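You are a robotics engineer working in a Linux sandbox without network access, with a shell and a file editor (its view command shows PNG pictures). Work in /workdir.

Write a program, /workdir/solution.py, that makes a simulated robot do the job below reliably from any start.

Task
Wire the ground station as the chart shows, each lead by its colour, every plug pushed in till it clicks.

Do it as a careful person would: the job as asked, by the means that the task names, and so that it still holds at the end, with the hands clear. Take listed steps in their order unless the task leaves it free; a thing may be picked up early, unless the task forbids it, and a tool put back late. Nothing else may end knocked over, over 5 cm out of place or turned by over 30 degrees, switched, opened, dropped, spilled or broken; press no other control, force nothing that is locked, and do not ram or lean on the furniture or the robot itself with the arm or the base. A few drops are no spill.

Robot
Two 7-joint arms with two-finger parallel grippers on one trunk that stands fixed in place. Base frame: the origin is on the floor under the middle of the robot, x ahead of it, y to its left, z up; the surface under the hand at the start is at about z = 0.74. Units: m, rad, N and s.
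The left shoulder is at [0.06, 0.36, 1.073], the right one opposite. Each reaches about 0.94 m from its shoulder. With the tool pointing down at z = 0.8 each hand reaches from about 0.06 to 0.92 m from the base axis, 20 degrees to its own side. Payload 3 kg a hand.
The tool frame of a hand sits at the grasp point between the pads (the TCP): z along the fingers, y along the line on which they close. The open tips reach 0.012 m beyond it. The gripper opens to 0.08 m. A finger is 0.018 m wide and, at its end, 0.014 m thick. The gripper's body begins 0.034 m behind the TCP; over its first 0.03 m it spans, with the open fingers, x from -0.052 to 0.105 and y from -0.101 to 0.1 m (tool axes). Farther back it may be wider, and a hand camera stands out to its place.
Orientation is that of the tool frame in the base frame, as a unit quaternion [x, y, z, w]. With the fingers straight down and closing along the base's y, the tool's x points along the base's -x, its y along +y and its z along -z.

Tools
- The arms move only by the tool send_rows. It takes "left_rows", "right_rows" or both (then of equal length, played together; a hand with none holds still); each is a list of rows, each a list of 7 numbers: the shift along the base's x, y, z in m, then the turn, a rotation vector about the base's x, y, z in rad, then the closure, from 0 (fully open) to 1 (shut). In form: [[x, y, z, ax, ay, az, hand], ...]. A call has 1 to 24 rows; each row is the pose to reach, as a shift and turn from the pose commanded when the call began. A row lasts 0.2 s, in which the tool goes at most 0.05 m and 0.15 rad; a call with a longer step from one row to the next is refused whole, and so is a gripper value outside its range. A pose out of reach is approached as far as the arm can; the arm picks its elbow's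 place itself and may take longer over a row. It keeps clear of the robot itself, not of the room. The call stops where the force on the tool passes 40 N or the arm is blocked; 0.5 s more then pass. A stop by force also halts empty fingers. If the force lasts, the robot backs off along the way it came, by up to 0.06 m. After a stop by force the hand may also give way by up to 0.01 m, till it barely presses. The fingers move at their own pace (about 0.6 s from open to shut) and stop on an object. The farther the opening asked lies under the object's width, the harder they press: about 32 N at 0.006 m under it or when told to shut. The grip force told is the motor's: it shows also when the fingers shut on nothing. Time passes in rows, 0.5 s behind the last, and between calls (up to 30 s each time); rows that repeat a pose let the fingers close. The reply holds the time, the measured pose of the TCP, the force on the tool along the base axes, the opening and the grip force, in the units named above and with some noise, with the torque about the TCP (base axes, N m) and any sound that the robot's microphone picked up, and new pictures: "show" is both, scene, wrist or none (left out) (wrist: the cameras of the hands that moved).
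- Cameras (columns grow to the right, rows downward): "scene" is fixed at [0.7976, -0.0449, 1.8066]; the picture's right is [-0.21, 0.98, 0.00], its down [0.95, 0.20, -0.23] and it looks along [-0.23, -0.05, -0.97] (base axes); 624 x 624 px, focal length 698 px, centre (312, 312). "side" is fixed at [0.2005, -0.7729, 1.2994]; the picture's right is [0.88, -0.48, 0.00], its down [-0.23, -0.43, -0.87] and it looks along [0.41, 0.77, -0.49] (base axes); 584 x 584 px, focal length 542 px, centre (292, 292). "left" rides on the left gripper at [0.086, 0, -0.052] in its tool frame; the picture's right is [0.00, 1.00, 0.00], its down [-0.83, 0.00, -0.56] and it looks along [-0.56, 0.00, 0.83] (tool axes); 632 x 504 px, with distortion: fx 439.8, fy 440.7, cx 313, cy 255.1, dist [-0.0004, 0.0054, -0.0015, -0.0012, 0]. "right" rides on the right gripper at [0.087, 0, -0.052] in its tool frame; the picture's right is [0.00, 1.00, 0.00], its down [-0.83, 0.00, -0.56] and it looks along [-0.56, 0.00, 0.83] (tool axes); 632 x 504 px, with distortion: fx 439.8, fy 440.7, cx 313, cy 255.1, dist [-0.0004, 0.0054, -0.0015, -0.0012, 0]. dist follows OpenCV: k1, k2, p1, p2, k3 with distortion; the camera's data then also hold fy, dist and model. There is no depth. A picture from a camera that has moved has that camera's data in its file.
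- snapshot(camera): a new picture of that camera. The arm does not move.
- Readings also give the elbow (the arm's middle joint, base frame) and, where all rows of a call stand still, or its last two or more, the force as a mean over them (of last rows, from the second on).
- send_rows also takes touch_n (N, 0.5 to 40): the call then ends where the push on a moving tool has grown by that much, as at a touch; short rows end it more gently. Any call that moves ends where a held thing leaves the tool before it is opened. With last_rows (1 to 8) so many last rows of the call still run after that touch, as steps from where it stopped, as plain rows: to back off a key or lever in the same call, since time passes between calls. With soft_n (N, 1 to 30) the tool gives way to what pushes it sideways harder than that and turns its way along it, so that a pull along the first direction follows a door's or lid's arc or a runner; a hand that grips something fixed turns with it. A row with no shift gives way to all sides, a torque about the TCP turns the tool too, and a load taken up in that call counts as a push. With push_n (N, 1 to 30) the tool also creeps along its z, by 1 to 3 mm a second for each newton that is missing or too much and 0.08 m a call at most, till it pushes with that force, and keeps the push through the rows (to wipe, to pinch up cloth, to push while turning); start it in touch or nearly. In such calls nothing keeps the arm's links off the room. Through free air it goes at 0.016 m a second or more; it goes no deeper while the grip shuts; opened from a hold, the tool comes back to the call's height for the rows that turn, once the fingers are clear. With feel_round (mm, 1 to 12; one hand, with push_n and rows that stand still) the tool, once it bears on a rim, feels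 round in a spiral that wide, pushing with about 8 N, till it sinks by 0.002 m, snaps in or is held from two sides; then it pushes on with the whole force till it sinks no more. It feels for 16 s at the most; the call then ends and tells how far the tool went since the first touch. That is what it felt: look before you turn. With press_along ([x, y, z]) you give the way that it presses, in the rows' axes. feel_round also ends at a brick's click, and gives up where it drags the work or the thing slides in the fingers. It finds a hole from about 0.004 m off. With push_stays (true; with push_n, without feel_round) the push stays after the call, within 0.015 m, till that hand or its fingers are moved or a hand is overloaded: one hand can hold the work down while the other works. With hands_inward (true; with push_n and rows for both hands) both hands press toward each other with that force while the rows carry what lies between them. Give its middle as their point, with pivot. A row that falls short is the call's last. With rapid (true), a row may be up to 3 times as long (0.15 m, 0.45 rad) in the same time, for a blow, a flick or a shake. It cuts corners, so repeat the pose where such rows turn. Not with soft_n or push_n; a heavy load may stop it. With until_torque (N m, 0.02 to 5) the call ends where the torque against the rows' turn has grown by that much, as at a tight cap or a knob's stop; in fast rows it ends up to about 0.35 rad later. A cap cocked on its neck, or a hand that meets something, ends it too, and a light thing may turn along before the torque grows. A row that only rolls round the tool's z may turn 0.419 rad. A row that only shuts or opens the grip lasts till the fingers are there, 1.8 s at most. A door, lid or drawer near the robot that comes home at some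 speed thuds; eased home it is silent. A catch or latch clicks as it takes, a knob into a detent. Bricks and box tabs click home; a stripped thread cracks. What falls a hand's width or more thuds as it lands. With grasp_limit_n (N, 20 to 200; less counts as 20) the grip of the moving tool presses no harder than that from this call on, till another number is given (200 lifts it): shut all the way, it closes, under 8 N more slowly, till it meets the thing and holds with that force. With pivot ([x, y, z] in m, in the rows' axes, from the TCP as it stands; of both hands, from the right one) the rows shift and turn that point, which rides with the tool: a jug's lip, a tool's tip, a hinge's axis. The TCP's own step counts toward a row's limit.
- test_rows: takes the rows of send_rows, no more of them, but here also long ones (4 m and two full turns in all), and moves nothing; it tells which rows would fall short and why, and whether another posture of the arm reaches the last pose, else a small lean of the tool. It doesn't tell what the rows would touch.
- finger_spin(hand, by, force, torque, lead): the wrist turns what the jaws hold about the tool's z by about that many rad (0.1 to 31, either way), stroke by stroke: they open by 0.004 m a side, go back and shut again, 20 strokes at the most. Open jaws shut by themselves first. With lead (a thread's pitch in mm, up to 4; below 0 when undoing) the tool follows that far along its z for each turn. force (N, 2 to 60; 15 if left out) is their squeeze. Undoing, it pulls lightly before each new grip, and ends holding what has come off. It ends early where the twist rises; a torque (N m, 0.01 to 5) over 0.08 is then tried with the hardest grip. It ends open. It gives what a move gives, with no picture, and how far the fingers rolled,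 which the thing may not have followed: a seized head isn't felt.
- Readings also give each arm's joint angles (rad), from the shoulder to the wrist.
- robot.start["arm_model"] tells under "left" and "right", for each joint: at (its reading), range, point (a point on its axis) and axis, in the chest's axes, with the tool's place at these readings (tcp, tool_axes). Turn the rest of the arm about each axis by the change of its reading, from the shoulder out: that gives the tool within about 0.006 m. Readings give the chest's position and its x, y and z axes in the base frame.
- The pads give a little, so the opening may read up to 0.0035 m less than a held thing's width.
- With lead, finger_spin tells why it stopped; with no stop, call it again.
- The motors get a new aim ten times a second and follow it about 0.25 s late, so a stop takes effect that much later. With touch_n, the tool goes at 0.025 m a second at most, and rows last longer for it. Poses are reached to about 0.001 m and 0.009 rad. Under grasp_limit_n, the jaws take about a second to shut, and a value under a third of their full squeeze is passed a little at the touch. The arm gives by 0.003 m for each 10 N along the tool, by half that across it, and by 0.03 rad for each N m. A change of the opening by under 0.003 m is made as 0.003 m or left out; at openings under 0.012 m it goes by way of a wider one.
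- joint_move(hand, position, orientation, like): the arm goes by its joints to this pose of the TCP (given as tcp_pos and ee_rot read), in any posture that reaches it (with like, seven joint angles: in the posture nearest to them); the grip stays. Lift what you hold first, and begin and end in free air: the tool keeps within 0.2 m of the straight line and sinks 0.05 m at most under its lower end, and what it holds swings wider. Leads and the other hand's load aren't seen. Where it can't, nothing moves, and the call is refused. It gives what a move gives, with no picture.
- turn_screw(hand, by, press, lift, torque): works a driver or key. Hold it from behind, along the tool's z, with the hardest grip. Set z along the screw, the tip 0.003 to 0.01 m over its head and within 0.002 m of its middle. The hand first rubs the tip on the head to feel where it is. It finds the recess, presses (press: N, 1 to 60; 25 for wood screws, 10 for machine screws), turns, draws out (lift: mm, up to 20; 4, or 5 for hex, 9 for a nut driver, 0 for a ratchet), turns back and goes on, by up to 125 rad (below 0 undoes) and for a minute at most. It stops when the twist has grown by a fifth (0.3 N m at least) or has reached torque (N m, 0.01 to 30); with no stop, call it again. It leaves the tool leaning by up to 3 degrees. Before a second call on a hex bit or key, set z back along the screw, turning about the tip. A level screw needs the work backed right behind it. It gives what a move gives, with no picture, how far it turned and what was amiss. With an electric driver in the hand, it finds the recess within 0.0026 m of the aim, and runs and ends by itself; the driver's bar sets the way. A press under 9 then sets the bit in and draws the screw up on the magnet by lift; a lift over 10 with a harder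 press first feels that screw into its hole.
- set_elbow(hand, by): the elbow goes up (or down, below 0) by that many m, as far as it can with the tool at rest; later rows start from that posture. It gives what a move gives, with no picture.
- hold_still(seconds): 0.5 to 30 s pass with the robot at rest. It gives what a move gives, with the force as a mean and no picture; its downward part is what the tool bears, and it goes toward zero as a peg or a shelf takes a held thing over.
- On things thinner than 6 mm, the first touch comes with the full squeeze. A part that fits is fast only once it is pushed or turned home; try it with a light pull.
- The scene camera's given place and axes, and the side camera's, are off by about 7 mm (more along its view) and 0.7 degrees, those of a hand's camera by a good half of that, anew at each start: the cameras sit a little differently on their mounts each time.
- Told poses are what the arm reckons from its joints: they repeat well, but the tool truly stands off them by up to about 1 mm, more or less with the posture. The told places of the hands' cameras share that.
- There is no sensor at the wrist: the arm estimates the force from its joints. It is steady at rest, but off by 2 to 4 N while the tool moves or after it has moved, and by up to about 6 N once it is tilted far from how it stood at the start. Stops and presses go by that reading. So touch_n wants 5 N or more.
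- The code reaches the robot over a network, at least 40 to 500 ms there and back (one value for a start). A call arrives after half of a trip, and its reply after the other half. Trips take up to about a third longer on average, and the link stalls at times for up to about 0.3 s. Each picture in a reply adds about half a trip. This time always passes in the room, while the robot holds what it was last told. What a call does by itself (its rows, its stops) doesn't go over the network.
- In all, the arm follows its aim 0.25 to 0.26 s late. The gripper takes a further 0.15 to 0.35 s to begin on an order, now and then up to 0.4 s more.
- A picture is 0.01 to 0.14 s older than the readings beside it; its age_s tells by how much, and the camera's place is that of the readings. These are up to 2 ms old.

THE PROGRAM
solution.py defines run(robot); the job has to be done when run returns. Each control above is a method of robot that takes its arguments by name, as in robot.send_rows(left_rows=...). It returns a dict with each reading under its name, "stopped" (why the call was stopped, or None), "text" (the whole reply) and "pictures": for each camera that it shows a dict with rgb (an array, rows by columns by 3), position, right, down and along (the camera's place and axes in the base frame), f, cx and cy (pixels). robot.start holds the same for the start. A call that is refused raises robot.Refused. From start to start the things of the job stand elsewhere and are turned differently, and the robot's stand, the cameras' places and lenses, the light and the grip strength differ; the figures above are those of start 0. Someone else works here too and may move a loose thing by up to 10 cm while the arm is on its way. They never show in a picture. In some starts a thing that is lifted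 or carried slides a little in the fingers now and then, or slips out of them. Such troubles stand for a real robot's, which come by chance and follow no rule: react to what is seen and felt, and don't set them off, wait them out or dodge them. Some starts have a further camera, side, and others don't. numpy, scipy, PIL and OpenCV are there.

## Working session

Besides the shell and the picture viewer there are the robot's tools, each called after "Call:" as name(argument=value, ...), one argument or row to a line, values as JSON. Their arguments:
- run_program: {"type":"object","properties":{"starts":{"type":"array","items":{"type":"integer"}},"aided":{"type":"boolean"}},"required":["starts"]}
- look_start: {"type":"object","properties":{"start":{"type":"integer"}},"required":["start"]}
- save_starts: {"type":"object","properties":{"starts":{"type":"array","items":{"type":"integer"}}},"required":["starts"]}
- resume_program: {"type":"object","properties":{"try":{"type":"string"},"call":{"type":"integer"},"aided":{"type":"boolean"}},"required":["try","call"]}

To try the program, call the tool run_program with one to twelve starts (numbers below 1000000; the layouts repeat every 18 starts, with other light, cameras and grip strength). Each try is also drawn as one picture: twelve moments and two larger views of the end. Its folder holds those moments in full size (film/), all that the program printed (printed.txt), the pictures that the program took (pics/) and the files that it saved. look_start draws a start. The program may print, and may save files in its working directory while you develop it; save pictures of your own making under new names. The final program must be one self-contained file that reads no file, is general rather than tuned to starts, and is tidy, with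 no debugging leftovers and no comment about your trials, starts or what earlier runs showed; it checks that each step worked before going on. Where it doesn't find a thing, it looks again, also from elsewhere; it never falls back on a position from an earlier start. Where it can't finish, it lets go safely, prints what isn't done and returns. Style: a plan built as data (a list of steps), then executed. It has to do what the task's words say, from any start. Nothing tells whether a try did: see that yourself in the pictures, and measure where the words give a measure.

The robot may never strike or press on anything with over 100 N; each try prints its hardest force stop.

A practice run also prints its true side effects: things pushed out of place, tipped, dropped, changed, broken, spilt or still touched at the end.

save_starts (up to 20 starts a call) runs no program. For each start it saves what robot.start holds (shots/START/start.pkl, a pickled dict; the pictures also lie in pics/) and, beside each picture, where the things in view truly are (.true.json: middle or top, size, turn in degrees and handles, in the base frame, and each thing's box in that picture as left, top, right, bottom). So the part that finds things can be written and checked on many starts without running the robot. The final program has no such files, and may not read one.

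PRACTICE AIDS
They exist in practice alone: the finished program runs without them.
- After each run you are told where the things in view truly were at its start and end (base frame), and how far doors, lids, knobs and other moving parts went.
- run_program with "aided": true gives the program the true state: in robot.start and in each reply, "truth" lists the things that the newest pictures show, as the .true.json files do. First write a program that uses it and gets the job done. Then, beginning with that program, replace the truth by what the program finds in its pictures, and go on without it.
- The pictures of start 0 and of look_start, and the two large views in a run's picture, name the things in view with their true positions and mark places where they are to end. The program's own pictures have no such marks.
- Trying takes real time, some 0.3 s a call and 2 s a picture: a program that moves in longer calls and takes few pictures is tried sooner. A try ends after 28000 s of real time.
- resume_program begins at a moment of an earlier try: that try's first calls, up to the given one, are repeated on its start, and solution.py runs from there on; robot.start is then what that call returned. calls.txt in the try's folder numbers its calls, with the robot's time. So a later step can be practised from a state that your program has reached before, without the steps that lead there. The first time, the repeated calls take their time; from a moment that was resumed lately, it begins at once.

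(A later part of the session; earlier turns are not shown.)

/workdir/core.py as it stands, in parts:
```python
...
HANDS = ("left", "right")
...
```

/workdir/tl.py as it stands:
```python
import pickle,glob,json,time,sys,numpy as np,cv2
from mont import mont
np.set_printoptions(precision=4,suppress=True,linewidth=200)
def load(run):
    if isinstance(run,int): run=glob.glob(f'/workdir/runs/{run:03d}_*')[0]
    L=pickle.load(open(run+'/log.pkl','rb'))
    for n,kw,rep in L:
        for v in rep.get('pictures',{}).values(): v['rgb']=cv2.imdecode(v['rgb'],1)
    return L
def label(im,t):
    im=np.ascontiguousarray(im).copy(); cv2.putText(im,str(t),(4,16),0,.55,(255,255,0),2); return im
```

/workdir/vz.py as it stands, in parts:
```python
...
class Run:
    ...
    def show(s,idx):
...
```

Call:
run_program(
  starts=[2,5,6,8,10,11,12,13],
  aided=true,
)

```text
start 2: the program ran to its end; ended at 892 s after 410 calls; force stops 0; side effects: none; picture: runs/009_start2/film.png
truly, at the start (base frame, m): yellow lead middle [0.352, 0.229, 0.743]; yellow plug middle [0.492, 0.191, 0.746], turned -125.0 degrees; yellow plug middle [0.419, 0.108, 0.747], turned -129.0 degrees; green lead middle [0.335, -0.267, 0.743]; green plug middle [0.433, -0.172, 0.746], turned -65.0 degrees; green plug middle [0.471, -0.254, 0.746], turned -65.0 degrees; white lead middle [0.429, -0.119, 0.745]; white plug middle [0.561, -0.083, 0.746], turned -95.0 degrees; white plug middle [0.553, -0.173, 0.746], turned -95.0 degrees; red lead middle [0.409, 0.359, 0.743]; red plug middle [0.542, 0.327, 0.746], turned -123.0 degrees; red plug middle [0.493, 0.251, 0.746], turned -123.0 degrees; blue lead middle [0.424, 0.096, 0.743]; blue plug middle [0.56, 0.088, 0.746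], turned -114.0 degrees; blue plug middle [0.525, 0.005, 0.746], turned -113.0 degrees; wiring chart middle [0.828, 0.027, 0.873], turned -84.0 degrees
truly, at the end (base frame, m): yellow lead middle [0.45, 0.195, 0.761]; yellow plug middle [0.578, 0.219, 0.782], turned -90.0 degrees; yellow plug middle [0.578, 0.147, 0.782], turned -90.0 degrees; green lead middle [0.276, -0.331, 0.742]; green plug middle [0.364, -0.244, 0.746], turned -49.0 degrees; green plug middle [0.411, -0.292, 0.746], turned -73.0 degrees; white lead middle [0.461, -0.08, 0.762]; white plug middle [0.578, 0.043, 0.782], turned -90.0 degrees; white plug middle [0.578, -0.202, 0.782], turned -90.0 degrees; red lead middle [0.385, 0.349, 0.743]; red plug middle [0.492, 0.304, 0.746], turned -124.0 degrees; red plug middle [0.493, 0.251, 0.746], turned -123.0 degrees; blue lead middle [0.45, -0.189, 0.762]; blue plug middle [0.576, -0.129, 0.782], turned -90.0 degrees; blue plug middle [0.576, -0.254, 0.782], turned -90.0 degrees; wiring chart middle [0.828, 0.027, 0.873], turned -84.0 degrees
real 1205s cpu 164s; Not wired: RECEIVER DC IN, RECORDER DC IN, POWER 12 V, POWER 5 V | robot 892.3

start 5: the program ran to its end; ended at 927 s after 260 calls; force stops 0; side effects: none; picture: runs/009_start5/film.png
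truly, at the start (base frame, m): yellow lead middle [0.594, 0.242, 0.746]; yellow plug middle [0.718, 0.173, 0.746], turned -143.0 degrees; yellow plug middle [0.635, 0.109, 0.747], turned -133.0 degrees; green lead middle [0.44, -0.338, 0.742]; green plug middle [0.545, -0.251, 0.746], turned -70.0 degrees; green plug middle [0.576, -0.336, 0.746], turned -70.0 degrees; white lead middle [0.522, -0.13, 0.743]; white plug middle [0.655, -0.091, 0.746], turned -93.0 degrees; white plug middle [0.651, -0.181, 0.746], turned -93.0 degrees; red lead middle [0.554, 0.269, 0.743]; red plug middle [0.648, 0.368, 0.746], turned -63.0 degrees; red plug middle [0.69, 0.288, 0.746], turned -64.0 degrees; blue lead middle [0.573, 0.111, 0.743]; blue plug middle [0.705, 0.103, 0.746], turned -123.0 degrees; blue plug middle [0.676, 0.016, 0.746], turned -116.0 degrees
truly, at the end (base frame, m): yellow lead middle [0.603, 0.203, 0.761]; yellow plug middle [0.728, 0.219, 0.782], turned -90.0 degrees; yellow plug middle [0.728, 0.147, 0.782], turned -90.0 degrees; green lead middle [0.602, 0.012, 0.761]; green plug middle [0.726, 0.095, 0.782], turned -90.0 degrees; green plug middle [0.726, -0.077, 0.782], turned -90.0 degrees; white lead middle [0.611, -0.077, 0.76]; white plug middle [0.728, 0.043, 0.782], turned -90.0 degrees; white plug middle [0.728, -0.202, 0.782], turned -90.0 degrees; red lead middle [0.621, 0.122, 0.76]; red plug middle [0.726, 0.271, 0.782], turned -90.0 degrees; red plug middle [0.726, -0.025, 0.782], turned -90.0 degrees; blue lead middle [0.605, -0.166, 0.759]; blue plug middle [0.725, -0.128, 0.782], turned -92.0 degrees; blue plug middle [0.726, -0.254, 0.782], turned -90.0 degrees
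real 1021s cpu 62s; All plugs are in. | robot 927.1

start 6: the program ran to its end; ended at 691 s after 238 calls; force stops 0; side effects: none; picture: runs/009_start6/film.png
truly, at the start (base frame, m): yellow lead middle [0.459, 0.184, 0.743]; yellow plug middle [0.593, 0.147, 0.746], turned -124.0 degrees; yellow plug middle [0.542, 0.073, 0.746], turned -124.0 degrees; green lead middle [0.559, -0.442, 0.743]; green plug middle [0.686, -0.39, 0.746], turned -87.0 degrees; green plug middle [0.691, -0.48, 0.746], turned -87.0 degrees; white lead middle [0.432, -0.232, 0.743]; white plug middle [0.565, -0.193, 0.746], turned -92.0 degrees; white plug middle [0.561, -0.282, 0.746], turned -92.0 degrees; red lead middle [0.475, 0.343, 0.743]; red plug middle [0.607, 0.309, 0.746], turned -124.0 degrees; red plug middle [0.557, 0.234, 0.746], turned -124.0 degrees; blue lead middle [0.385, -0.075, 0.743]; blue plug middle [0.505, -0.009, 0.746], turned -81.0 degrees; blue plug middle [0.52, -0.098, 0.746], turned -81.0 degrees; wiring chart middle [0.867, 0.067, 0.873], turned -87.0 degrees
truly, at the end (base frame, m): yellow lead middle [0.501, 0.12, 0.758]; yellow plug middle [0.628, 0.169, 0.782], turned -90.0 degrees; yellow plug middle [0.628, 0.097, 0.782], turned -90.0 degrees; green lead middle [0.502, -0.038, 0.76]; green plug middle [0.626, 0.045, 0.782], turned -90.0 degrees; green plug middle [0.626, -0.127, 0.782], turned -90.0 degrees; white lead middle [0.511, -0.128, 0.76]; white plug middle [0.628, -0.007, 0.782], turned -90.0 degrees; white plug middle [0.628, -0.252, 0.782], turned -90.0 degrees; red lead middle [0.519, 0.072, 0.765]; red plug middle [0.626, 0.221, 0.782], turned -90.0 degrees; red plug middle [0.626, -0.075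, 0.782], turned -90.0 degrees; blue lead middle [0.5, -0.239, 0.761]; blue plug middle [0.626, -0.179, 0.782], turned -90.0 degrees; blue plug middle [0.626, -0.304, 0.782], turned -90.0 degrees
real 837s cpu 57s; All plugs are in. | robot 691.0

start 8: the program ran to its end; ended at 652 s after 213 calls; force stops 0; side effects: none; picture: runs/009_start8/film.png
truly, at the start (base frame, m): yellow lead middle [0.524, 0.1, 0.743]; yellow plug middle [0.627, 0.193, 0.746], turned -67.0 degrees; yellow plug middle [0.663, 0.111, 0.746], turned -67.0 degrees; green lead middle [0.365, -0.206, 0.741]; green plug middle [0.502, -0.206, 0.746], turned -109.0 degrees; green plug middle [0.472, -0.291, 0.746], turned -109.0 degrees; white lead middle [0.463, -0.205, 0.743]; white plug middle [0.601, -0.194, 0.746], turned -104.0 degrees; white plug middle [0.579, -0.281, 0.746], turned -104.0 degrees; red lead middle [0.511, 0.36, 0.743]; red plug middle [0.645, 0.333, 0.746], turned -120.0 degrees; red plug middle [0.6, 0.256, 0.746], turned -120.0 degrees; blue lead middle [0.49, -0.055, 0.743]; blue plug middle [0.584, 0.045, 0.746], turned -62.0 degrees; blue plug middle [0.626, -0.035, 0.746], turned -62.0 degrees
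truly, at the end (base frame, m): yellow lead middle [0.55, 0.12, 0.759]; yellow plug middle [0.678, 0.169, 0.782], turned -90.0 degrees; yellow plug middle [0.678, 0.097, 0.782], turned -90.0 degrees; green lead middle [0.553, -0.037, 0.759]; green plug middle [0.676, 0.045, 0.782], turned -90.0 degrees; green plug middle [0.676, -0.127, 0.782], turned -90.0 degrees; white lead middle [0.561, -0.128, 0.761]; white plug middle [0.678, -0.007, 0.782], turned -90.0 degrees; white plug middle [0.678, -0.252, 0.782], turned -90.0 degrees; red lead middle [0.569, 0.072, 0.766]; red plug middle [0.676, 0.221, 0.783], turned -90.0 degrees; red plug middle [0.676, -0.075, 0.782], turned -90.0 degrees; blue lead middle [0.55, -0.248, 0.761]; blue plug middle [0.676, -0.179, 0.782], turned -90.0 degrees; blue plug middle [0.676, -0.304, 0.782], turned -90.0 degrees
real 757s cpu 50s; All plugs are in. | robot 651.4

start 10: the program ran to its end; ended at 648 s after 208 calls; force stops 0; side effects: none; picture: runs/009_start10/film.png
truly, at the start (base frame, m): yellow lead middle [0.369, 0.057, 0.743]; yellow plug middle [0.507, 0.071, 0.746], turned -102.0 degrees; yellow plug middle [0.489, -0.006, 0.746], turned -98.0 degrees; green lead middle [0.352, -0.441, 0.743]; green plug middle [0.438, -0.337, 0.747], turned -57.0 degrees; green plug middle [0.483, -0.405, 0.746], turned -56.0 degrees; white lead middle [0.457, -0.351, 0.743]; white plug middle [0.55, -0.249, 0.746], turned -62.0 degrees; white plug middle [0.594, -0.328, 0.746], turned -62.0 degrees; red lead middle [0.362, 0.205, 0.743]; red plug middle [0.475, 0.282, 0.746], turned -75.0 degrees; red plug middle [0.499, 0.195, 0.746], turned -75.0 degrees; blue lead middle [0.449, -0.061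, 0.743]; blue plug middle [0.586, -0.059, 0.746], turned -108.0 degrees; blue plug middle [0.558, -0.144, 0.746], turned -109.0 degrees
truly, at the end (base frame, m): yellow lead middle [0.5, 0.072, 0.759]; yellow plug middle [0.628, 0.119, 0.782], turned -90.0 degrees; yellow plug middle [0.628, 0.047, 0.782], turned -90.0 degrees; green lead middle [0.503, -0.087, 0.759]; green plug middle [0.626, -0.005, 0.782], turned -90.0 degrees; green plug middle [0.626, -0.177, 0.782], turned -90.0 degrees; white lead middle [0.51, -0.18, 0.762]; white plug middle [0.628, -0.057, 0.782], turned -90.0 degrees; white plug middle [0.628, -0.302, 0.782], turned -90.0 degrees; red lead middle [0.519, 0.022, 0.766]; red plug middle [0.626, 0.171, 0.783], turned -90.0 degrees; red plug middle [0.626, -0.125, 0.782], turned -90.0 degrees; blue lead middle [0.5, -0.3, 0.761]; blue plug middle [0.626, -0.229, 0.782], turned -90.0 degrees; blue plug middle [0.625, -0.354, 0.783], turned -90.0 degrees
real 764s cpu 48s; All plugs are in. | robot 647.7

start 11: the program ran to its end; ended at 643 s after 223 calls; force stops 0; side effects: none; picture: runs/009_start11/film.png
truly, at the start (base frame, m): yellow lead middle [0.34, 0.217, 0.743]; yellow plug middle [0.473, 0.179, 0.746], turned -124.0 degrees; yellow plug middle [0.422, 0.105, 0.746], turned -124.0 degrees; green lead middle [0.419, -0.347, 0.744]; green plug middle [0.553, -0.316, 0.746], turned -91.0 degrees; green plug middle [0.541, -0.406, 0.746], turned -98.0 degrees; white lead middle [0.429, -0.249, 0.743]; white plug middle [0.555, -0.193, 0.746], turned -84.0 degrees; white plug middle [0.564, -0.282, 0.746], turned -85.0 degrees; red lead middle [0.351, 0.301, 0.743]; red plug middle [0.466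, 0.376, 0.746], turned -76.0 degrees; red plug middle [0.488, 0.289, 0.746], turned -77.0 degrees; blue lead middle [0.394, -0.13, 0.743]; blue plug middle [0.492, -0.035, 0.746], turned -65.0 degrees; blue plug middle [0.53, -0.117, 0.746], turned -65.0 degrees; wiring chart middle [0.84, 0.011, 0.873], turned -94.0 degrees
truly, at the end (base frame, m): yellow lead middle [0.45, 0.173, 0.76]; yellow plug middle [0.578, 0.219, 0.782], turned -90.0 degrees; yellow plug middle [0.578, 0.147, 0.782], turned -90.0 degrees; green lead middle [0.452, 0.011, 0.761]; green plug middle [0.576, 0.095, 0.782], turned -90.0 degrees; green plug middle [0.575, -0.077, 0.783], turned -90.0 degrees; white lead middle [0.463, -0.095, 0.763]; white plug middle [0.578, 0.043, 0.782], turned -90.0 degrees; white plug middle [0.578, -0.202, 0.782], turned -90.0 degrees; red lead middle [0.47, 0.124, 0.765]; red plug middle [0.575, 0.271, 0.783], turned -91.0 degrees; red plug middle [0.576, -0.025, 0.782], turned -90.0 degrees; blue lead middle [0.457, -0.163, 0.761]; blue plug middle [0.576, -0.129, 0.782], turned -90.0 degrees; blue plug middle [0.576, -0.254, 0.782], turned -91.0 degrees
real 836s cpu 53s; All plugs are in. | robot 643.4

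start 12: the program ran to its end; ended at 703 s after 237 calls; force stops 0; side effects: none; picture: runs/009_start12/film.png
truly, at the start (base frame, m): yellow lead middle [0.422, 0.129, 0.743]; yellow plug middle [0.545, 0.193, 0.746], turned -81.0 degrees; yellow plug middle [0.558, 0.104, 0.746], turned -81.0 degrees; green lead middle [0.393, -0.357, 0.743]; green plug middle [0.473, -0.246, 0.746], turned -55.0 degrees; green plug middle [0.524, -0.32, 0.746], turned -55.0 degrees; white lead middle [0.39, -0.149, 0.744]; white plug middle [0.521, -0.098, 0.746], turned -84.0 degrees; white plug middle [0.522, -0.187, 0.747], turned -89.0 degrees; red lead middle [0.439, 0.266, 0.743]; red plug middle [0.513, 0.38, 0.746], turned -52.0 degrees; red plug middle [0.569, 0.309, 0.746], turned -52.0 degrees; blue lead middle [0.4, -0.154, 0.743]; blue plug middle [0.499, -0.061, 0.746], turned -67.0 degrees; blue plug middle [0.537, -0.143, 0.746], turned -68.0 degrees; wiring chart middle [0.847, -0.104, 0.873], turned -86.0 degrees
truly, at the end (base frame, m): yellow lead middle [0.45, 0.196, 0.759]; yellow plug middle [0.578, 0.219, 0.782], turned -90.0 degrees; yellow plug middle [0.578, 0.147, 0.782], turned -90.0 degrees; green lead middle [0.452, 0.012, 0.761]; green plug middle [0.576, 0.095, 0.782], turned -90.0 degrees; green plug middle [0.576, -0.077, 0.783], turned -90.0 degrees; white lead middle [0.461, -0.078, 0.759]; white plug middle [0.578, 0.043, 0.782], turned -90.0 degrees; white plug middle [0.578, -0.202, 0.782], turned -90.0 degrees; red lead middle [0.469, 0.123, 0.764]; red plug middle [0.576, 0.271, 0.782], turned -90.0 degrees; red plug middle [0.576, -0.025, 0.782], turned -90.0 degrees; blue lead middle [0.45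, -0.185, 0.76]; blue plug middle [0.576, -0.129, 0.782], turned -91.0 degrees; blue plug middle [0.576, -0.254, 0.782], turned -90.0 degrees
real 866s cpu 60s; All plugs are in. | robot 703.3

start 13: the program ran to its end; ended at 794 s after 265 calls; force stops 1, the hardest at 40 N; side effects: none; picture: runs/009_start13/film.png
truly, at the start (base frame, m): yellow lead middle [0.485, 0.022, 0.743]; yellow plug middle [0.619, 0.059, 0.746], turned -93.0 degrees; yellow plug middle [0.613, -0.031, 0.746], turned -93.0 degrees; green lead middle [0.412, -0.356, 0.743]; green plug middle [0.543, -0.319, 0.746], turned -94.0 degrees; green plug middle [0.538, -0.409, 0.746], turned -94.0 degrees; white lead middle [0.525, -0.145, 0.743]; white plug middle [0.66, -0.175, 0.746], turned -121.0 degrees; white plug middle [0.613, -0.252, 0.746], turned -122.0 degrees; red lead middle [0.506, 0.281, 0.743]; red plug middle [0.627, 0.344, 0.746], turned -82.0 degrees; red plug middle [0.64, 0.255, 0.746], turned -82.0 degrees; blue lead middle [0.46, -0.037, 0.743]; blue plug middle [0.585, 0.02, 0.746], turned -82.0 degrees; blue plug middle [0.59, -0.055, 0.746], turned -84.0 degrees
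truly, at the end (base frame, m): yellow lead middle [0.55, 0.12, 0.759]; yellow plug middle [0.678, 0.169, 0.782], turned -90.0 degrees; yellow plug middle [0.678, 0.097, 0.782], turned -90.0 degrees; green lead middle [0.552, -0.038, 0.76]; green plug middle [0.676, 0.045, 0.782], turned -90.0 degrees; green plug middle [0.676, -0.127, 0.782], turned -90.0 degrees; white lead middle [0.561, -0.131, 0.76]; white plug middle [0.678, -0.007, 0.782], turned -90.0 degrees; white plug middle [0.678, -0.252, 0.782], turned -90.0 degrees; red lead middle [0.569, 0.073, 0.766]; red plug middle [0.676, 0.221, 0.782], turned -90.0 degrees; red plug middle [0.676, -0.074, 0.782], turned -92.0 degrees; blue lead middle [0.55, -0.232, 0.761]; blue plug middle [0.676, -0.179, 0.782], turned -90.0 degrees; blue plug middle [0.676, -0.304, 0.782], turned -90.0 degrees
real 894s cpu 74s; All plugs are in. | robot 794.1
```

```bash
cd /workdir && python3 tr.py '009_start*' | head -230
```

```text
== 009_start10
  ok: d8w d9b d7b 1y 2y 3gc
    84 WIRE #6green
    86 choose_grip -> (G(0 R [-232 -261 14 -90° 3°] off2 D))
    92 take -> None
    96 choose_grip -> (G(2 R [-232 -262 14 90° 3°] off2 shift))
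    102 free_spot -> [-142 -41 14 160° 3°]
    109 choose_grip -> (G(0 R [-141 -41 14 -20° 3°] off2 D))
    115 held [ 0. -0 -0 0 -0] 0.112
    120 push_home -> True
  ok: 4w 8w 9bcs 7b 5r 0r
  INSPECT 0:0.9 1:2.2 2:0.6 5:0.6 6:0.6 7:0.8 3:0.7 4:0.5 8:-0.1 9:0.7
    208 All plugs are in.
== 009_start11
  ok: d4wt d8wt d9b d0r d3g d6g 1y 2y 4w 8w 9b 7b 3g 6g 5r 0r
  INSPECT 0:0.8 1:2.2 2:0.5 5:1.1 6:1. 7:0.7 3:1.3 4:1.1 8:0.4 9:0.9
    223 All plugs are in.
== 009_start12
  ok: d2yt d9b d5rt d0r d3gc d6g d8w 4w 8w 9b 7b 5r 0r 1y 2y 3g 6g
  INSPECT 0:0.4 1:2.4 2:0.5 5:0.1 6:0.5 7:0.3 3:-0.1 4:-0.3 8:0.1 9:0.3
    237 All plugs are in.
== 009_start13
  ok: d4wt d8w d0r d7b d7b d7b 1y
    96 WIRE #2yellow
    98 choose_grip -> (G(1 L [-79 12 18 -11° 3°] off2 D crowded))
    102 < l row2 touch None
    102 take -> None
    106 choose_grip -> (G(4 L [-79 12 19 7° 11°] off2 D crowded))
    110 < l row6 touch None
    110 take -> None
    114 choose_grip -> (G(5 R [-146 29 13 -21° 3°] off72 shift))
    119 < r row1 passed its limit at 40 N (the readings are from after the stop) None
    119 take -> None
    123 choose_grip -> (G(5 R [-115 21 13 163° 3°] off40 shift))
    129 free_spot -> [-135 64 13 156° 3°]
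    131 < r row3 touch None
    136 choose_grip -> (G(1 L [-99 49 15 -27° 3°] off2 D))
    142 held [-0 0. 1 -0 -0] 0.113
    147 push_home -> True
  ok: 8w 9b 7b 4w 3g 6g 5rs 0r
  INSPECT 0:0.8 1:2.4 2:0.5 5:0.3 6:0.4 7:0.4 3:1. 4:1. 8:-0.2 9:0.
    265 All plugs are in.
== 009_start2
    7 DRAW_BACK #7blue
    9 choose_grip -> (G(4 L [-72 99 13 -24° 3°] off48 shift))
    14 free_spot -> [-145 79 13 -20° 3°]
    16 < l row6 touch None
  ok: d4wt d8w d3gcs d6g d0r d9b 1y
    106 WIRE #2yellow
    108 choose_grip -> (G(3 L [-174 101 15 -34° 3°] off2 D crowded side))
    113 take -> None
    117 choose_grip -> (G(5 L [-263 186 13 -62° 3°] off128 shift))
    122 free_spot -> [-309 177 13 -62° 3°]
    128 choose_grip -> (G(0 L [-266 129 15 -68° 3°] off2 D))
    135 held [ 0 -0 0 -0 -0] 0.104
    140 push_home -> True
  ok: 9b 7b d6g 4w 8w
    209 WIRE #3green
    211 choose_grip -> (G(5 R [-255 -179 13 39° 3°] off72 shift))
    216 free_spot -> [-277 -303 13 39° 3°]
    228 choose_grip -> (G(2 R [-234 -260 14 23° 3°] off12 D crowded side))
    229 look_closely -> None
    230 choose_grip -> (G(1 R [-234 -260 14 41° 3°] off12 D crowded side))
    231 look_closely -> None
    232 choose_grip -> (G(1 R [-234 -260 14 41° 3°] off12 D crowded side))
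    233 look_closely -> None
    234 choose_grip -> (G(1 R [-234 -260 14 41° 3°] off12 D crowded side))
    235 look_closely -> None
    236 choose_grip -> (G(1 R [-234 -260 14 41° 3°] off12 D side))
    237 look_closely -> None
    237 Step wire failed: the green plug didn't go into RECORDER DC IN
    238 WIRE #3green
    239 choose_grip -> (G(1 R [-234 -260 14 41° 3°] off12 D side))
    240 look_closely -> None
    241 choose_grip -> (G(1 R [-230 -257 14 41° 3°] off7 D crowded side))
    242 look_closely -> None
    243 choose_grip -> (G(1 R [-230 -257 14 41° 3°] off7 D crowded side))
    244 look_closely -> None
    245 choose_grip -> (G(1 R [-230 -257 14 41° 3°] off7 D crowded side))
    246 look_closely -> None
    247 choose_grip -> (G(1 R [-230 -256 14 41° 3°] off7 D crowded side))
    248 look_closely -> None
    249 choose_grip -> (G(1 R [-230 -257 14 41° 3°] off7 D crowded side))
    250 look_closely -> None
    250 Step wire failed: the green plug didn't go into RECORDER DC IN
    251 WIRE #3green
    252 choose_grip -> (G(1 R [-230 -257 14 41° 3°] off7 D crowded side))
    253 look_closely -> None
    254 choose_grip -> (G(1 R [-230 -257 14 41° 3°] off7 D crowded side))
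    255 look_closely -> None
    256 choose_grip -> (G(1 R [-230 -257 14 41° 3°] off7 D crowded side))
    257 look_closely -> None
    258 choose_grip -> (G(1 R [-230 -256 14 41° 3°] off7 D crowded side))
    259 look_closely -> None
    260 choose_grip -> (G(1 R [-230 -257 14 41° 3°] off7 D crowded side))
    261 look_closely -> None
    262 choose_grip -> (G(1 R [-234 -260 14 41° 3°] off12 D))
    263 look_closely -> None
    263 Step wire failed: the green plug didn't go into RECORDER DC IN
    264 WIRE #6green
    265 choose_grip -> (G(0 R [-180 -301 14 17° 3°] off2 D))
    266 look_closely -> None
    267 choose_grip -> (G(0 R [-179 -301 14 17° 3°] off2 D))
    268 look_closely -> None
    269 choose_grip -> (G(0 R [-180 -301 14 17° 3°] off2 D))
    270 look_closely -> None
    271 choose_grip -> (G(0 R [-180 -301 14 17° 3°] off2 D))
    272 look_closely -> None
    273 choose_grip -> (G(0 R [-180 -301 14 17° 3°] off2 D))
    274 look_closely -> None
    275 choose_grip -> (G(0 R [-180 -301 14 17° 3°] off2 D))
    276 look_closely -> None
    276 Step wire failed: the green plug didn't go into POWER 5 V
    277 WIRE #6green
    278 choose_grip -> (G(0 R [-179 -300 14 18° 3°] off2 D))
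    279 look_closely -> None
    280 choose_grip -> (G(0 R [-180 -300 14 17° 3°] off2 D))
    281 look_closely -> None
    282 choose_grip -> (G(0 R [-179 -301 14 17° 3°] off2 D))
    283 look_closely -> None
    284 choose_grip -> (G(0 R [-179 -301 14 17° 3°] off2 D))
    285 look_closely -> None
    286 choose_grip -> (G(0 R [-180 -301 14 17° 3°] off2 D))
    287 look_closely -> None
    288 choose_grip -> (G(0 R [-180 -301 14 18° 3°] off2 D))
    289 look_closely -> None
    289 Step wire failed: the green plug didn't go into POWER 5 V
    290 WIRE #6green
    291 choose_grip -> (G(0 R [-179 -300 14 17° 3°] off2 D))
    292 look_closely -> None
    293 choose_grip -> (G(0 R [-180 -301 14 17° 3°] off2 D))
    294 look_closely -> None
    295 choose_grip -> (G(0 R [-180 -301 14 17° 3°] off2 D))
    296 look_closely -> None
    297 choose_grip -> (G(0 R [-180 -301 14 17° 3°] off2 D))
    298 look_closely -> None
    299 choose_grip -> (G(0 R [-179 -300 14 17° 3°] off2 D))
    300 look_closely -> None
    301 choose_grip -> (G(0 R [-180 -301 14 18° 3°] off2 D))
    302 look_closely -> None
    302 Step wire failed: the green plug didn't go into POWER 5 V
    303 WIRE #5red
    304 choose_grip -> (G(1 L [-104 246 18 -33° 3°] off7 D crowded))
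    305 look_closely -> None
    306 choose_grip -> (G(1 L [-100 243 18 -33° 3°] off2 D crowded))
    307 look_closely -> None
    308 choose_grip -> (G(1 L [-100 243 18 -33° 3°] off2 D crowded))
    309 look_closely -> None
    310 choose_grip -> (G(1 L [-103 246 18 -33° 3°] off7 D crowded))
    311 look_closely -> None
    312 choose_grip -> (G(1 L [-99 243 18 -33° 3°] off2 D crowded))
    313 look_closely -> None
    314 choose_grip -> (G(1 L [-100 243 18 -33° 3°] off2 D crowded))
    315 look_closely -> None
    315 Step wire failed: the red plug didn't go into POWER 12 V
    316 WIRE #5red
    317 choose_grip -> (G(2 L [-103 246 18 -33° 3°] off7 D crowded))
    318 look_closely -> None
    319 choose_grip -> (G(2 L [-104 246 18 -33° 3°] off7 D crowded))
    320 look_closely -> None
    321 choose_grip -> (G(2 L [-104 246 18 -33° 3°] off7 D crowded))
    322 look_closely -> None
    323 choose_grip -> (G(2 L [-104 246 18 -33° 3°] off7 D crowded))
    324 look_closely -> None
    325 choose_grip -> (G(2 L [-104 246 18 -33° 3°] off7 D crowded))
    326 look_closely -> None
    327 choose_grip -> (G(2 L [-99 243 18 -33° 3°] off2 D crowded))
    328 look_closely -> None
    328 Step wire failed: the red plug didn't go into POWER 12 V
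    329 WIRE #5red
    330 choose_grip -> (G(2 L [-103 246 18 -33° 3°] off7 D crowded))
    331 look_closely -> None
    332 choose_grip -> (G(2 L [-104 246 18 -33° 3°] off7 D crowded))
    333 look_closely -> None
    334 choose_grip -> (G(2 L [-104 246 18 -33° 3°] off7 D crowded))
    335 look_closely -> None
    336 choose_grip -> (G(2 L [-100 243 18 -33° 3°] off2 D crowded))
    337 look_closely -> None
    338 choose_grip -> (G(2 L [-104 246 18 -33° 3°] off7 D crowded))
    339 look_closely -> None
    340 choose_grip -> (G(2 L [-104 246 18 -33° 3°] off7 D crowded))
    341 look_closely -> None
    341 Step wire failed: the red plug didn't go into POWER 12 V
    342 WIRE #0red
    343 choose_grip -> (G(0 L [-100 296 15 -33° 3°] off2 D))
    344 look_closely -> None
    345 choose_grip -> (G(0 L [-101 295 15 -33° 3°] off2 D))
    346 look_closely -> None
    347 choose_grip -> (G(0 L [-101 295 15 -33° 3°] off2 D))
    348 look_closely -> None
    349 choose_grip -> (G(0 L [-101 296 15 -34° 3°] off2 D))
    350 look_closely -> None
    351 choose_grip -> (G(0 L [-100 295 15 -33° 3°] off2 D))
    352 look_closely -> None
    353 choose_grip -> (G(0 L [-100 296 15 -33° 3°] off2 D))
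    354 look_closely -> None
    354 Step wire failed: the red plug didn't go into RECEIVER DC IN
    355 WIRE #0red
    356 choose_grip -> (G(0 L [-100 296 15 -34° 3°] off2 D))
    357 look_closely -> None
    358 choose_grip -> (G(0 L [-101 296 15 -34° 3°] off2 D))
    359 look_closely -> None
    360 choose_grip -> (G(0 L [-100 295 15 -33° 3°] off2 D))
    361 look_closely -> None
    362 choose_grip -> (G(0 L [-100 296 15 -34° 3°] off2 D))
    363 look_closely -> None
    364 choose_grip -> (G(0 L [-101 296 15 -34° 3°] off2 D))
    365 look_closely -> None
    366 choose_grip -> (G(0 L [-101 296 15 -33° 3°] off2 D))
    367 look_closely -> None
    367 Step wire failed: the red plug didn't go into RECEIVER DC IN
    368 WIRE #0red
    369 choose_grip -> (G(0 L [-101 296 15 -33° 3°] off2 D))
    370 look_closely -> None
    371 choose_grip -> (G(0 L [-101 296 15 -33° 3°] off2 D))
    372 look_closely -> None
    373 choose_grip -> (G(0 L [-101 296 15 -33° 3°] off2 D))
    374 look_closely -> None
    375 choose_grip -> (G(0 L [-101 295 15 -33° 3°] off2 D))
    376 look_closely -> None
    377 choose_grip -> (G(0 L [-102 296 15 -33° 3°] off2 D))
    378 look_closely -> None
    379 choose_grip -> (G(0 L [-101 296 15 -33° 3°] off2 D))
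    380 look_closely -> None
    380 Step wire failed: the red plug didn't go into RECEIVER DC IN
  INSPECT 0:0.F(q0.0) 1:0. 2:0.3 5:3.9F(q0.019) 6:0.F(q0.0) 7:1.4 3:0.F(q0.0) 4:-0.2 8:0.5 9:1.
    385 Step inspect failed: not every plug is home
  INSPECT 0:0.F(q0.0) 1:1.2 2:1.4 5:4.3F(q0.018) 6:0.F(q0.0) 7:1.5 3:0.F(q0.0) 4:-0.1 8:0.6 9:1.5
    393 Step inspect failed: not every plug is home
  INSPECT 0:0.F(q0.0) 1:0.8 2:1. 5:3.9F(q0.016) 6:0.F(q0.0) 7:0.9 3:0.F(q0.0) 4:-0.2 8:0.1 9:0.7
```

```bash
cd /workdir && python3 -c "
from vz import *
R=Run('009_start2'); R.show(range(209,232))
" | cut -c1-260
```

```text
209 send_rows {'show': 'wrist', 'left_rows': 9, 'right_rows': 9} 580.9  
     left [-164.5  210.4  359.9] [  0.4 -21.7] last row [ 0.0049 -0.2818  0.0001  0.0001  0.2094 -0.001   0.7   ] F [-1.1, 1.4, -0.9] w 0.0237 q [1.901, 1.035, -2.005, 2.164, 0.738, 1.932, -0.41]
     right [-165.3 -209.7  359.7] [ -0.1 -22. ] last row [-0.1491  0.0005  0.22    0.0009  0.412   0.0035  0.7   ] F [2.2, -0.7, 1.1] w 0.0237 q [0.567, -0.251, -0.204, 2.225, 0.089, 1.524, 0.36]
210 send_rows {'show': 'wrist', 'left_rows': 2, 'right_rows': 2} 582.8  
     left [-164.5  210.6  360. ] [  0.4 -21.7] last row [0.  0.  0.  0.  0.  0.  0.7] F [-1.1, 1.6, -0.8] w 0.0237 q [1.901, 1.033, -2.005, 2.164, 0.738, 1.932, -0.41]
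     right [-165.2 -209.7  359.7] [ -0.1 -22. ] last row [0.  0.  0.  0.  0.  0.  0.7] F [2.0, -0.1, 1.2] w 0.0237 q [0.567, -0.251, -0.204, 2.225, 0.089, 1.524, 0.36]
211 send_rows {'show': 'wrist', 'right_rows': 11, 'left_rows': 11} 586.7  
     left [-169.6  491.9  360.5] [ 0.7 -9.8] last row [-0.0049  0.2818 -0.0001 -0.0001 -0.2094  0.001   0.7   ] F [-1.2, 1.7, 0.5] w 0.0237 q [1.578, 0.862, -2.162, 2.36, 0.555, 1.506, -0.901]
     right [-217.2 -152.1   84.6] [35.6  3. ] last row [-0.0531  0.0579 -0.275   0.1347 -0.4223  0.6088  0.7   ] F [-1.0, -0.3, 0.4] w 0.0237 q [0.74, 0.091, -0.119, 2.812, 0.07, 0.187, -0.068]
212 send_rows {'right_rows': 5} 588.9  
     right [-255.7 -180.2   79.3] [39.5  2.9] last row [-0.038  -0.028  -0.005  -0.     -0.      0.0707  1.    ] F [0.9, -0.7, 0.4] w 0.0 q [0.731, 0.026, -0.122, 2.951, 0.028, 0.117, -0.108]
213 send_rows {'touch_n': 10, 'right_rows': 7} 592.2  
     right [-255.3 -179.8   20.8] [39.5  2.9] last row [ 0.     0.    -0.059  0.     0.     0.     1.   ] F [-0.5, -0.5, -0.7] w 0.0 q [0.59, 0.3, 0.073, 2.887, 0.246, -0.096, -0.276]
214 send_rows {'right_rows': 3} 593.7  
     right [-255.3 -179.8   20.8] [39.5  2.9] last row [0.  0.  0.  0.  0.  0.  0.8] F [-0.4, -0.6, -0.9] w 0.016 q [0.59, 0.3, 0.073, 2.887, 0.246, -0.096, -0.276]
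215 send_rows {'touch_n': 7, 'right_rows': 6} 595.5  
     right [-255.8 -180.    12.9] [39.5  2.8] last row [ 0.      0.     -0.0077  0.      0.      0.      0.8   ] F [-0.5, -0.5, -0.1] w 0.016 q [0.574, 0.337, 0.087, 2.876, 0.241, -0.124, -0.276]
216 send_rows {'right_rows': 3} 596.9  
     right [-255.8 -180.    12.8] [39.5  2.8] last row [0. 0. 0. 0. 0. 0. 1.] F [-0.6, -0.6, -0.1] w 0.0029 q [0.574, 0.337, 0.087, 2.876, 0.241, -0.124, -0.276]
217 send_rows {'touch_n': 10, 'right_rows': 16} 604.3  
     right [-278.2 -303.2   31.2] [39.5  2.9] last row [-0.0225 -0.1237  0.018   0.      0.      0.      1.    ] F [-0.2, 0.2, -0.2] w 0.0029 q [-0.274, 0.278, 0.723, 3.04, 0.834, -0.234, -1.091]
218 send_rows {'touch_n': 7, 'right_rows': 6} 606.2  
     right [-277.8 -304.    13.9] [39.5  2.9] last row [ 0.     0.    -0.017  0.     0.     0.     1.   ] F [-0.6, -1.7, -0.7] w 0.0029 q [-0.305, 0.417, 0.721, 3.002, 0.853, -0.344, -1.155]
219 send_rows {'right_rows': 3} 607.8  
     right [-277.8 -304.    13.9] [39.5  2.9] last row [0.  0.  0.  0.  0.  0.  0.8] F [-0.6, -1.6, -0.8] w 0.0158 q [-0.305, 0.417, 0.721, 3.002, 0.853, -0.344, -1.155]
220 send_rows {'touch_n': 8, 'right_rows': 19} 615.6  
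     right [-277.7 -303.7  174.8] [39.5  2.8] last row [0.     0.     0.2057 0.     0.     0.     0.8   ] F [0.0, -0.3, -1.4] w 0.0158 q [-1.782, 0.199, 2.129, 2.644, 2.852, -0.572, -3.238]
     {'right hand out of reach, approached as far as the arm can': 'row 15 (row 15: joint 5, 6 at its end (1 is at the shoulder); short by 0.011 m and 0.0 rad)'}
221 send_rows {'touch_n': 8, 'right_rows': 2} 616.6  
     right [-278.1 -306.6  174.8] [39.5  3. ] last row [ 0.     -0.003   0.      0.0038  0.0031  0.      0.8   ] F [0.2, 1.1, -1.5] w 0.0158 q [-1.78, 0.209, 2.112, 2.648, 2.85, -0.574, -3.252]
222 send_rows {'touch_n': 10, 'right_rows': 5} 617.4  
     right [-278.1 -306.7  174.8] [39.5  3. ] last row [0.     0.     0.0452 0.     0.     0.     0.8   ] F [0.3, 1.1, -1.6] w 0.0158 q [-1.78, 0.209, 2.112, 2.648, 2.85, -0.574, -3.25]
     {'right hand out of reach, approached as far as the arm can': 'row 1 (row 1: joint 5, 6 at its end (1 is at the shoulder); short by 0.011 m and 0.0 rad)'}
223 send_rows {'touch_n': 10, 'right_rows': 2} 618.6  
     right [-274.8 -295.6  174.6] [39.5  3.4] last row [ 0.003   0.011   0.     -0.002  -0.0017 -0.      0.8   ] F [0.0, -1.2, -0.1] w 0.0158 q [-1.728, 0.195, 2.094, 2.634, 2.861, -0.567, -3.227]
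224 send_rows {'touch_n': 14, 'right_rows': 5} 619.4  
     right [-275.  -295.9  175.5] [39.5  3.4] last row [0.     0.     0.0452 0.     0.     0.     0.8   ] F [-0.2, -1.0, -1.0] w 0.0158 q [-1.733, 0.199, 2.1, 2.634, 2.857, -0.571, -3.222]
     {'right hand out of reach, approached as far as the arm can': 'row 1 (row 1: joint 5, 6 at its end (1 is at the shoulder); short by 0.011 m and 0.0 rad)'}
225 send_rows {'touch_n': 14, 'right_rows': 2} 620.5  
     right [-277.1 -305.6  175.8] [39.5  3.4] last row [-0.002  -0.01    0.      0.0001  0.0001  0.      0.8   ] F [-0.3, -0.9, -0.2] w 0.0158 q [-1.806, 0.209, 2.142, 2.648, 2.852, -0.571, -3.248]
226 send_rows {'touch_n': 18, 'right_rows': 5} 621.3  
     right [-277.4 -305.9  176.8] [39.5  3.5] last row [0.     0.     0.0445 0.     0.     0.     0.8   ] F [-0.7, -1.2, -0.3] w 0.0158 q [-1.81, 0.215, 2.145, 2.648, 2.847, -0.574, -3.245]
     {'right hand out of reach, approached as far as the arm can': 'row 1 (row 1: joint 5, 6 at its end (1 is at the shoulder); short by 0.01 m and 0.0 rad)'}
227 send_rows {'touch_n': 18, 'right_rows': 3} 622.6  
     right [-284.6 -317.6  176.6] [39.5  3.5] last row [-0.007  -0.012   0.      0.0006  0.0005  0.      0.8   ] F [-0.3, 0.2, 0.2] w 0.0158 q [-1.904, 0.243, 2.211, 2.681, 2.822, -0.574, -3.25]
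228 send_rows {'show': 'wrist', 'left_rows': 9, 'right_rows': 9} 623.9  
     left [-169.2  456.5  359.9] [  0.2 -11.2] last row [ 0.0049 -0.2818  0.0001  0.0001  0.2094 -0.001   0.7   ] F [-1.3, 2.2, -0.6] w 0.0237 q [1.641, 0.909, -2.159, 2.367, 0.572, 1.562, -0.857]
     right [-283.1 -316.9  177.7] [39.   3.4] last row [ 0.1195  0.1078  0.1832 -0.1534  0.4275 -0.6786  0.7   ] F [-1.6, -0.2, -1.3] w 0.0238 q [-1.958, 0.222, 2.253, 2.672, 2.864, -0.572, -3.288]
     {'right hand out of reach, approached as far as the arm can': 'row 1 (row 1: joint 5, 6 at its end (1 is at the shoulder); short by 0.029 m and 0.087 rad)'}
229 send_rows {'show': 'wrist', 'right_rows': 6, 'left_rows': 6} 625.8  
     left [-169.5  491.6  360.5] [  0.2 -10. ] last row [-0.001   0.0353  0.     -0.0043 -0.0218 -0.0036  0.7   ] F [-0.6, 1.6, 0.2] w 0.0237 q [1.576, 0.859, -2.159, 2.356, 0.552, 1.51, -0.908]
     right [-270.2 -301.5  176.5] [39.9  3.5] last row [ 0.0387  0.0472 -0.0927 -0.0047  0.0054  0.0347  0.7   ] F [-0.6, 0.0, -1.4] w 0.0238 q [-1.782, 0.185, 2.121, 2.623, 2.878, -0.569, -3.276]
     {'right hand out of reach, approached as far as the arm can': 'row 1 (row 1: joint 5, 6 at its end (1 is at the shoulder); short by 0.011 m and 0.017 rad)'}
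230 send_rows {'show': 'wrist', 'left_rows': 9, 'right_rows': 9} 626.7  
     left [-169.2  457.5  360.1] [  0.3 -11.4] last row [ 0.0049 -0.2818  0.0001  0.0001  0.2094 -0.001   0.7   ] F [-2.2, 1.7, -1.4] w 0.0237 q [1.635, 0.909, -2.157, 2.361, 0.571, 1.567, -0.857]
     right [-270.2 -300.3  176.6] [39.4  3.6] last row [ 0.1053  0.0914  0.1835 -0.1499  0.4295 -0.6858  0.7   ] F [-1.1, 0.1, -0.7] w 0.0238 q [-1.777, 0.185, 2.119, 2.623, 2.876, -0.569, -3.266]
     {'right hand out of reach, approached as far as the arm can': 'row 1 (row 1: joint 5, 6 at its end (1 is at the shoulder); short by 0.028 m and 0.105 rad)'}
231 send_rows {'show': 'wrist', 'right_rows': 6, 'left_rows': 6} 628.5  
     left [-170.7  491.   359.9] [ -0.2 -10.3] last row [-0.001   0.0343 -0.0002 -0.0025 -0.0238 -0.0058  0.7   ] F [-2.3, 0.9, -2.3] w 0.0237 q [1.574, 0.857, -2.159, 2.354, 0.55, 1.518, -0.916]
     right [-264.5 -293.1  176. ] [39.9  3.5] last row [ 0.0259  0.031  -0.0916 -0.001   0.0132  0.0294  0.7   ] F [-0.2, -1.6, 0.5] w 0.0238 q [-1.648, 0.173, 2.009, 2.599, 2.876, -0.571, -3.255]
     {'right hand out of reach, approached as far as the arm can': 'row 1 (row 1: joint 5, 6 at its end (1 is at the shoulder); short by 0.011 m and 0.017 rad)'}
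```

```bash
cd /workdir && python3 tr.py '009_start[5-8]' | head -120
```

```text
== 009_start5
    7 DRAW_BACK #1yellow
    9 choose_grip -> (G(6 L [-111 280 13 -43° 3°] off144 shift))
    13 < l row5 touch None
    14 take -> None
    18 choose_grip -> (G(6 L [-80 232 13 -33° 3°] off88 shift))
    23 free_spot -> [-257 441 13 -33° 3°]
  ok: d9b d7bt d5r d0r 9b 7b 5r 0r 1y
    149 WIRE #2yellow
    151 choose_grip -> (G(1 L [-129 -111 18 -64° 3°] off2 D crowded side))
    155 < l row2 touch None
    155 take -> None
    159 choose_grip -> (G(3 R [-121 -114 17 122° 3°] off2 shift crowded))
    164 < r row2 touch None
    164 take -> None
    168 choose_grip -> (G(4 L [-122 -114 18 -57° 3°] off2 D crowded side))
    172 < l row2 touch None
    172 take -> None
    176 choose_grip -> (G(5 R [-150 -60 13 102° 3°] off64 shift))
    182 free_spot -> [-210 27 13 102° 3°]
    188 choose_grip -> (G(0 L [-189 -29 15 -64° 3°] off2 D))
    195 held [ 0 -0. 1. -0 -0] 0.101
    200 push_home -> True
  ok: 4wcs 8w 3g 6g
  INSPECT 0:0.6 1:2. 2:0.9 5:0.9 6:1.3 7:0.7 3:0.2 4:-0.1 8:0.2 9:0.4
    260 All plugs are in.
== 009_start6
  ok: d7b d1y d3gt d6g d0r d4w d8w 9b 7b 1y 2y 4w 8w 3g 6g 5r 0r
  INSPECT 0:1. 1:0.5 2:0.6 5:0.8 6:0.7 7:0.8 3:0.3 4:0. 8:0.4 9:0.7
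    238 All plugs are in.
== 009_start8
  ok: d2yt d9b d7b d0r 2y 1y 3g 6g 4w 8w d9b 9b 7bc 5r 0r
  INSPECT 0:0.6 1:2. 2:0.4 5:0.6 6:0.6 7:0.6 3:0.4 4:0.3 8:0.3 9:0.5
    213 All plugs are in.
```

```bash
cd /workdir && python3 -c "
from vz import *
R=Run('009_start2'); m=R.L[0][2]['arm_model']
import pprint; pprint.pprint(m['right'],width=200,compact=True)
print([k for k in R.L[0][2]])
import glob
for d in sorted(glob.glob('runs/00[89]_*')):
    R=Run('/workdir/'+d)
    s=''
    for h in HANDS:
        q=np.array([l[2][h+'_joint angles'] for l in R.L if h+'_joint angles' in l[2]])
        short=sum(any('out of reach' in k and h in k for k in l[2]) for l in R.L)
        s+=f' {h[0]} {q.min(0).round(1)} {q.max(0).round(1)} short {short}'
    print(d[5:],s)
"
```

```text
{'at': [0.20298, -0.13701, 0.09861, 2.21325, 0.01501, 1.06483, 0.29339],
 'axis': [[0.0, 0.0, 1.0], [-0.2015, 0.9795, 0.0], [-0.1337, -0.0275, 0.9906], [-0.2961, 0.9551, -0.0134], [0.8373, 0.2527, -0.4848], [-0.2892, 0.9573, -0.0004], [-0.0001, -0.0004, -1.0]],
 'point': [[0.06, -0.36, 0.0], [0.06, -0.36, 0.0], [0.0178, -0.3687, 0.313], [0.0958, -0.3443, 0.3242], [0.4552, -0.2345, 0.2102], [0.4552, -0.2345, 0.2102], [0.5395, -0.2091, 0.1032]],
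 'range': [[-2.86234, 2.86234], [-1.72788, 1.72788], [-2.86234, 2.86234], [0.10472, 3.03687], [-2.86234, 2.86234], [-0.57596, 3.12414], [-3.64774, 2.07694]],
 'slides': [False, False, False, False, False, False, False],
 'tcp': [0.5394, -0.2092, 0.0032],
 'tool_axes': [[-1.0, 0.0001, 0.0001], [0.0001, 1.0, -0.0004], [-0.0001, -0.0004, -1.0]]}
['stopped', 'text', 'time_s', 'left_tcp_pos', 'left_ee_rot', 'left_force', 'left_moment', 'left_width', 'left_finger_force', 'left_joint angles', 'left_elbow', 'right_tcp_pos', 'right_ee_rot', 'right_force', 'right_moment', 'right_width', 'right_finger_force', 'right_joint angles', 'right_elbow', 'chest position', 'chest axes', 'truth', 'pictures', 'arm_model']
008_start1  l [-0.  -0.7 -0.9  1.8 -0.6 -0.  -0.7] [1.2 0.8 0.2 2.7 0.6 1.6 1.2] short 0 r [ 0.1 -0.6 -0.8  1.  -0.8 -0.1 -1.5] [1.1 1.1 0.4 2.7 0.6 1.5 1.5] short 0
008_start2  l [ 0.2 -1.6 -2.4  1.8 -1.7 -0.  -2.1] [2.9 0.7 0.3 3.  0.7 2.  2. ] short 0 r [-2.1 -1.5 -2.2  1.6 -1.8 -0.1 -2.8] [2.9 1.  2.6 2.8 1.1 2.1 2.1] short 1
008_start3  l [-0.1 -0.4 -0.3  1.1 -0.6  0.3 -0.4] [0.6 1.1 0.3 2.4 0.1 1.6 1.1] short 0 r [-0.1 -0.4 -0.3  1.  -0.6  0.2 -0.7] [0.8 1.2 0.4 2.4 0.2 1.6 1.4] short 0
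008_start4  l [ 0.  -0.6 -2.2  1.6 -0.6 -0.1 -1.5] [2.1 1.3 0.2 3.  1.6 1.8 1.2] short 0 r [ 0.1 -0.7 -0.9  1.9 -0.7  0.1 -1.7] [1.4 0.8 0.3 2.7 0.9 1.5 1.6] short 0
008_start5  l [-0.1 -0.5 -0.5  1.1 -0.6  0.  -0.7] [0.8 1.1 0.3 2.5 0.3 1.6 1.7] short 0 r [-0.4 -0.4 -0.3  1.  -0.6 -0.  -0.3] [0.7 1.2 0.4 2.5 0.1 1.6 1.7] short 0Traceback (most recent call last):
  File "<string>", line 8, in <module>
    R=Run('/workdir/'+d)
  File "/workdir/vz.py", line 21, in __init__
    s.cal=s.E[-1][5]; s.st={h:Frame(c[1],c[2]) for h,c in s.cal.items()}
          ~~~^^^^
IndexError: list index out of range
```

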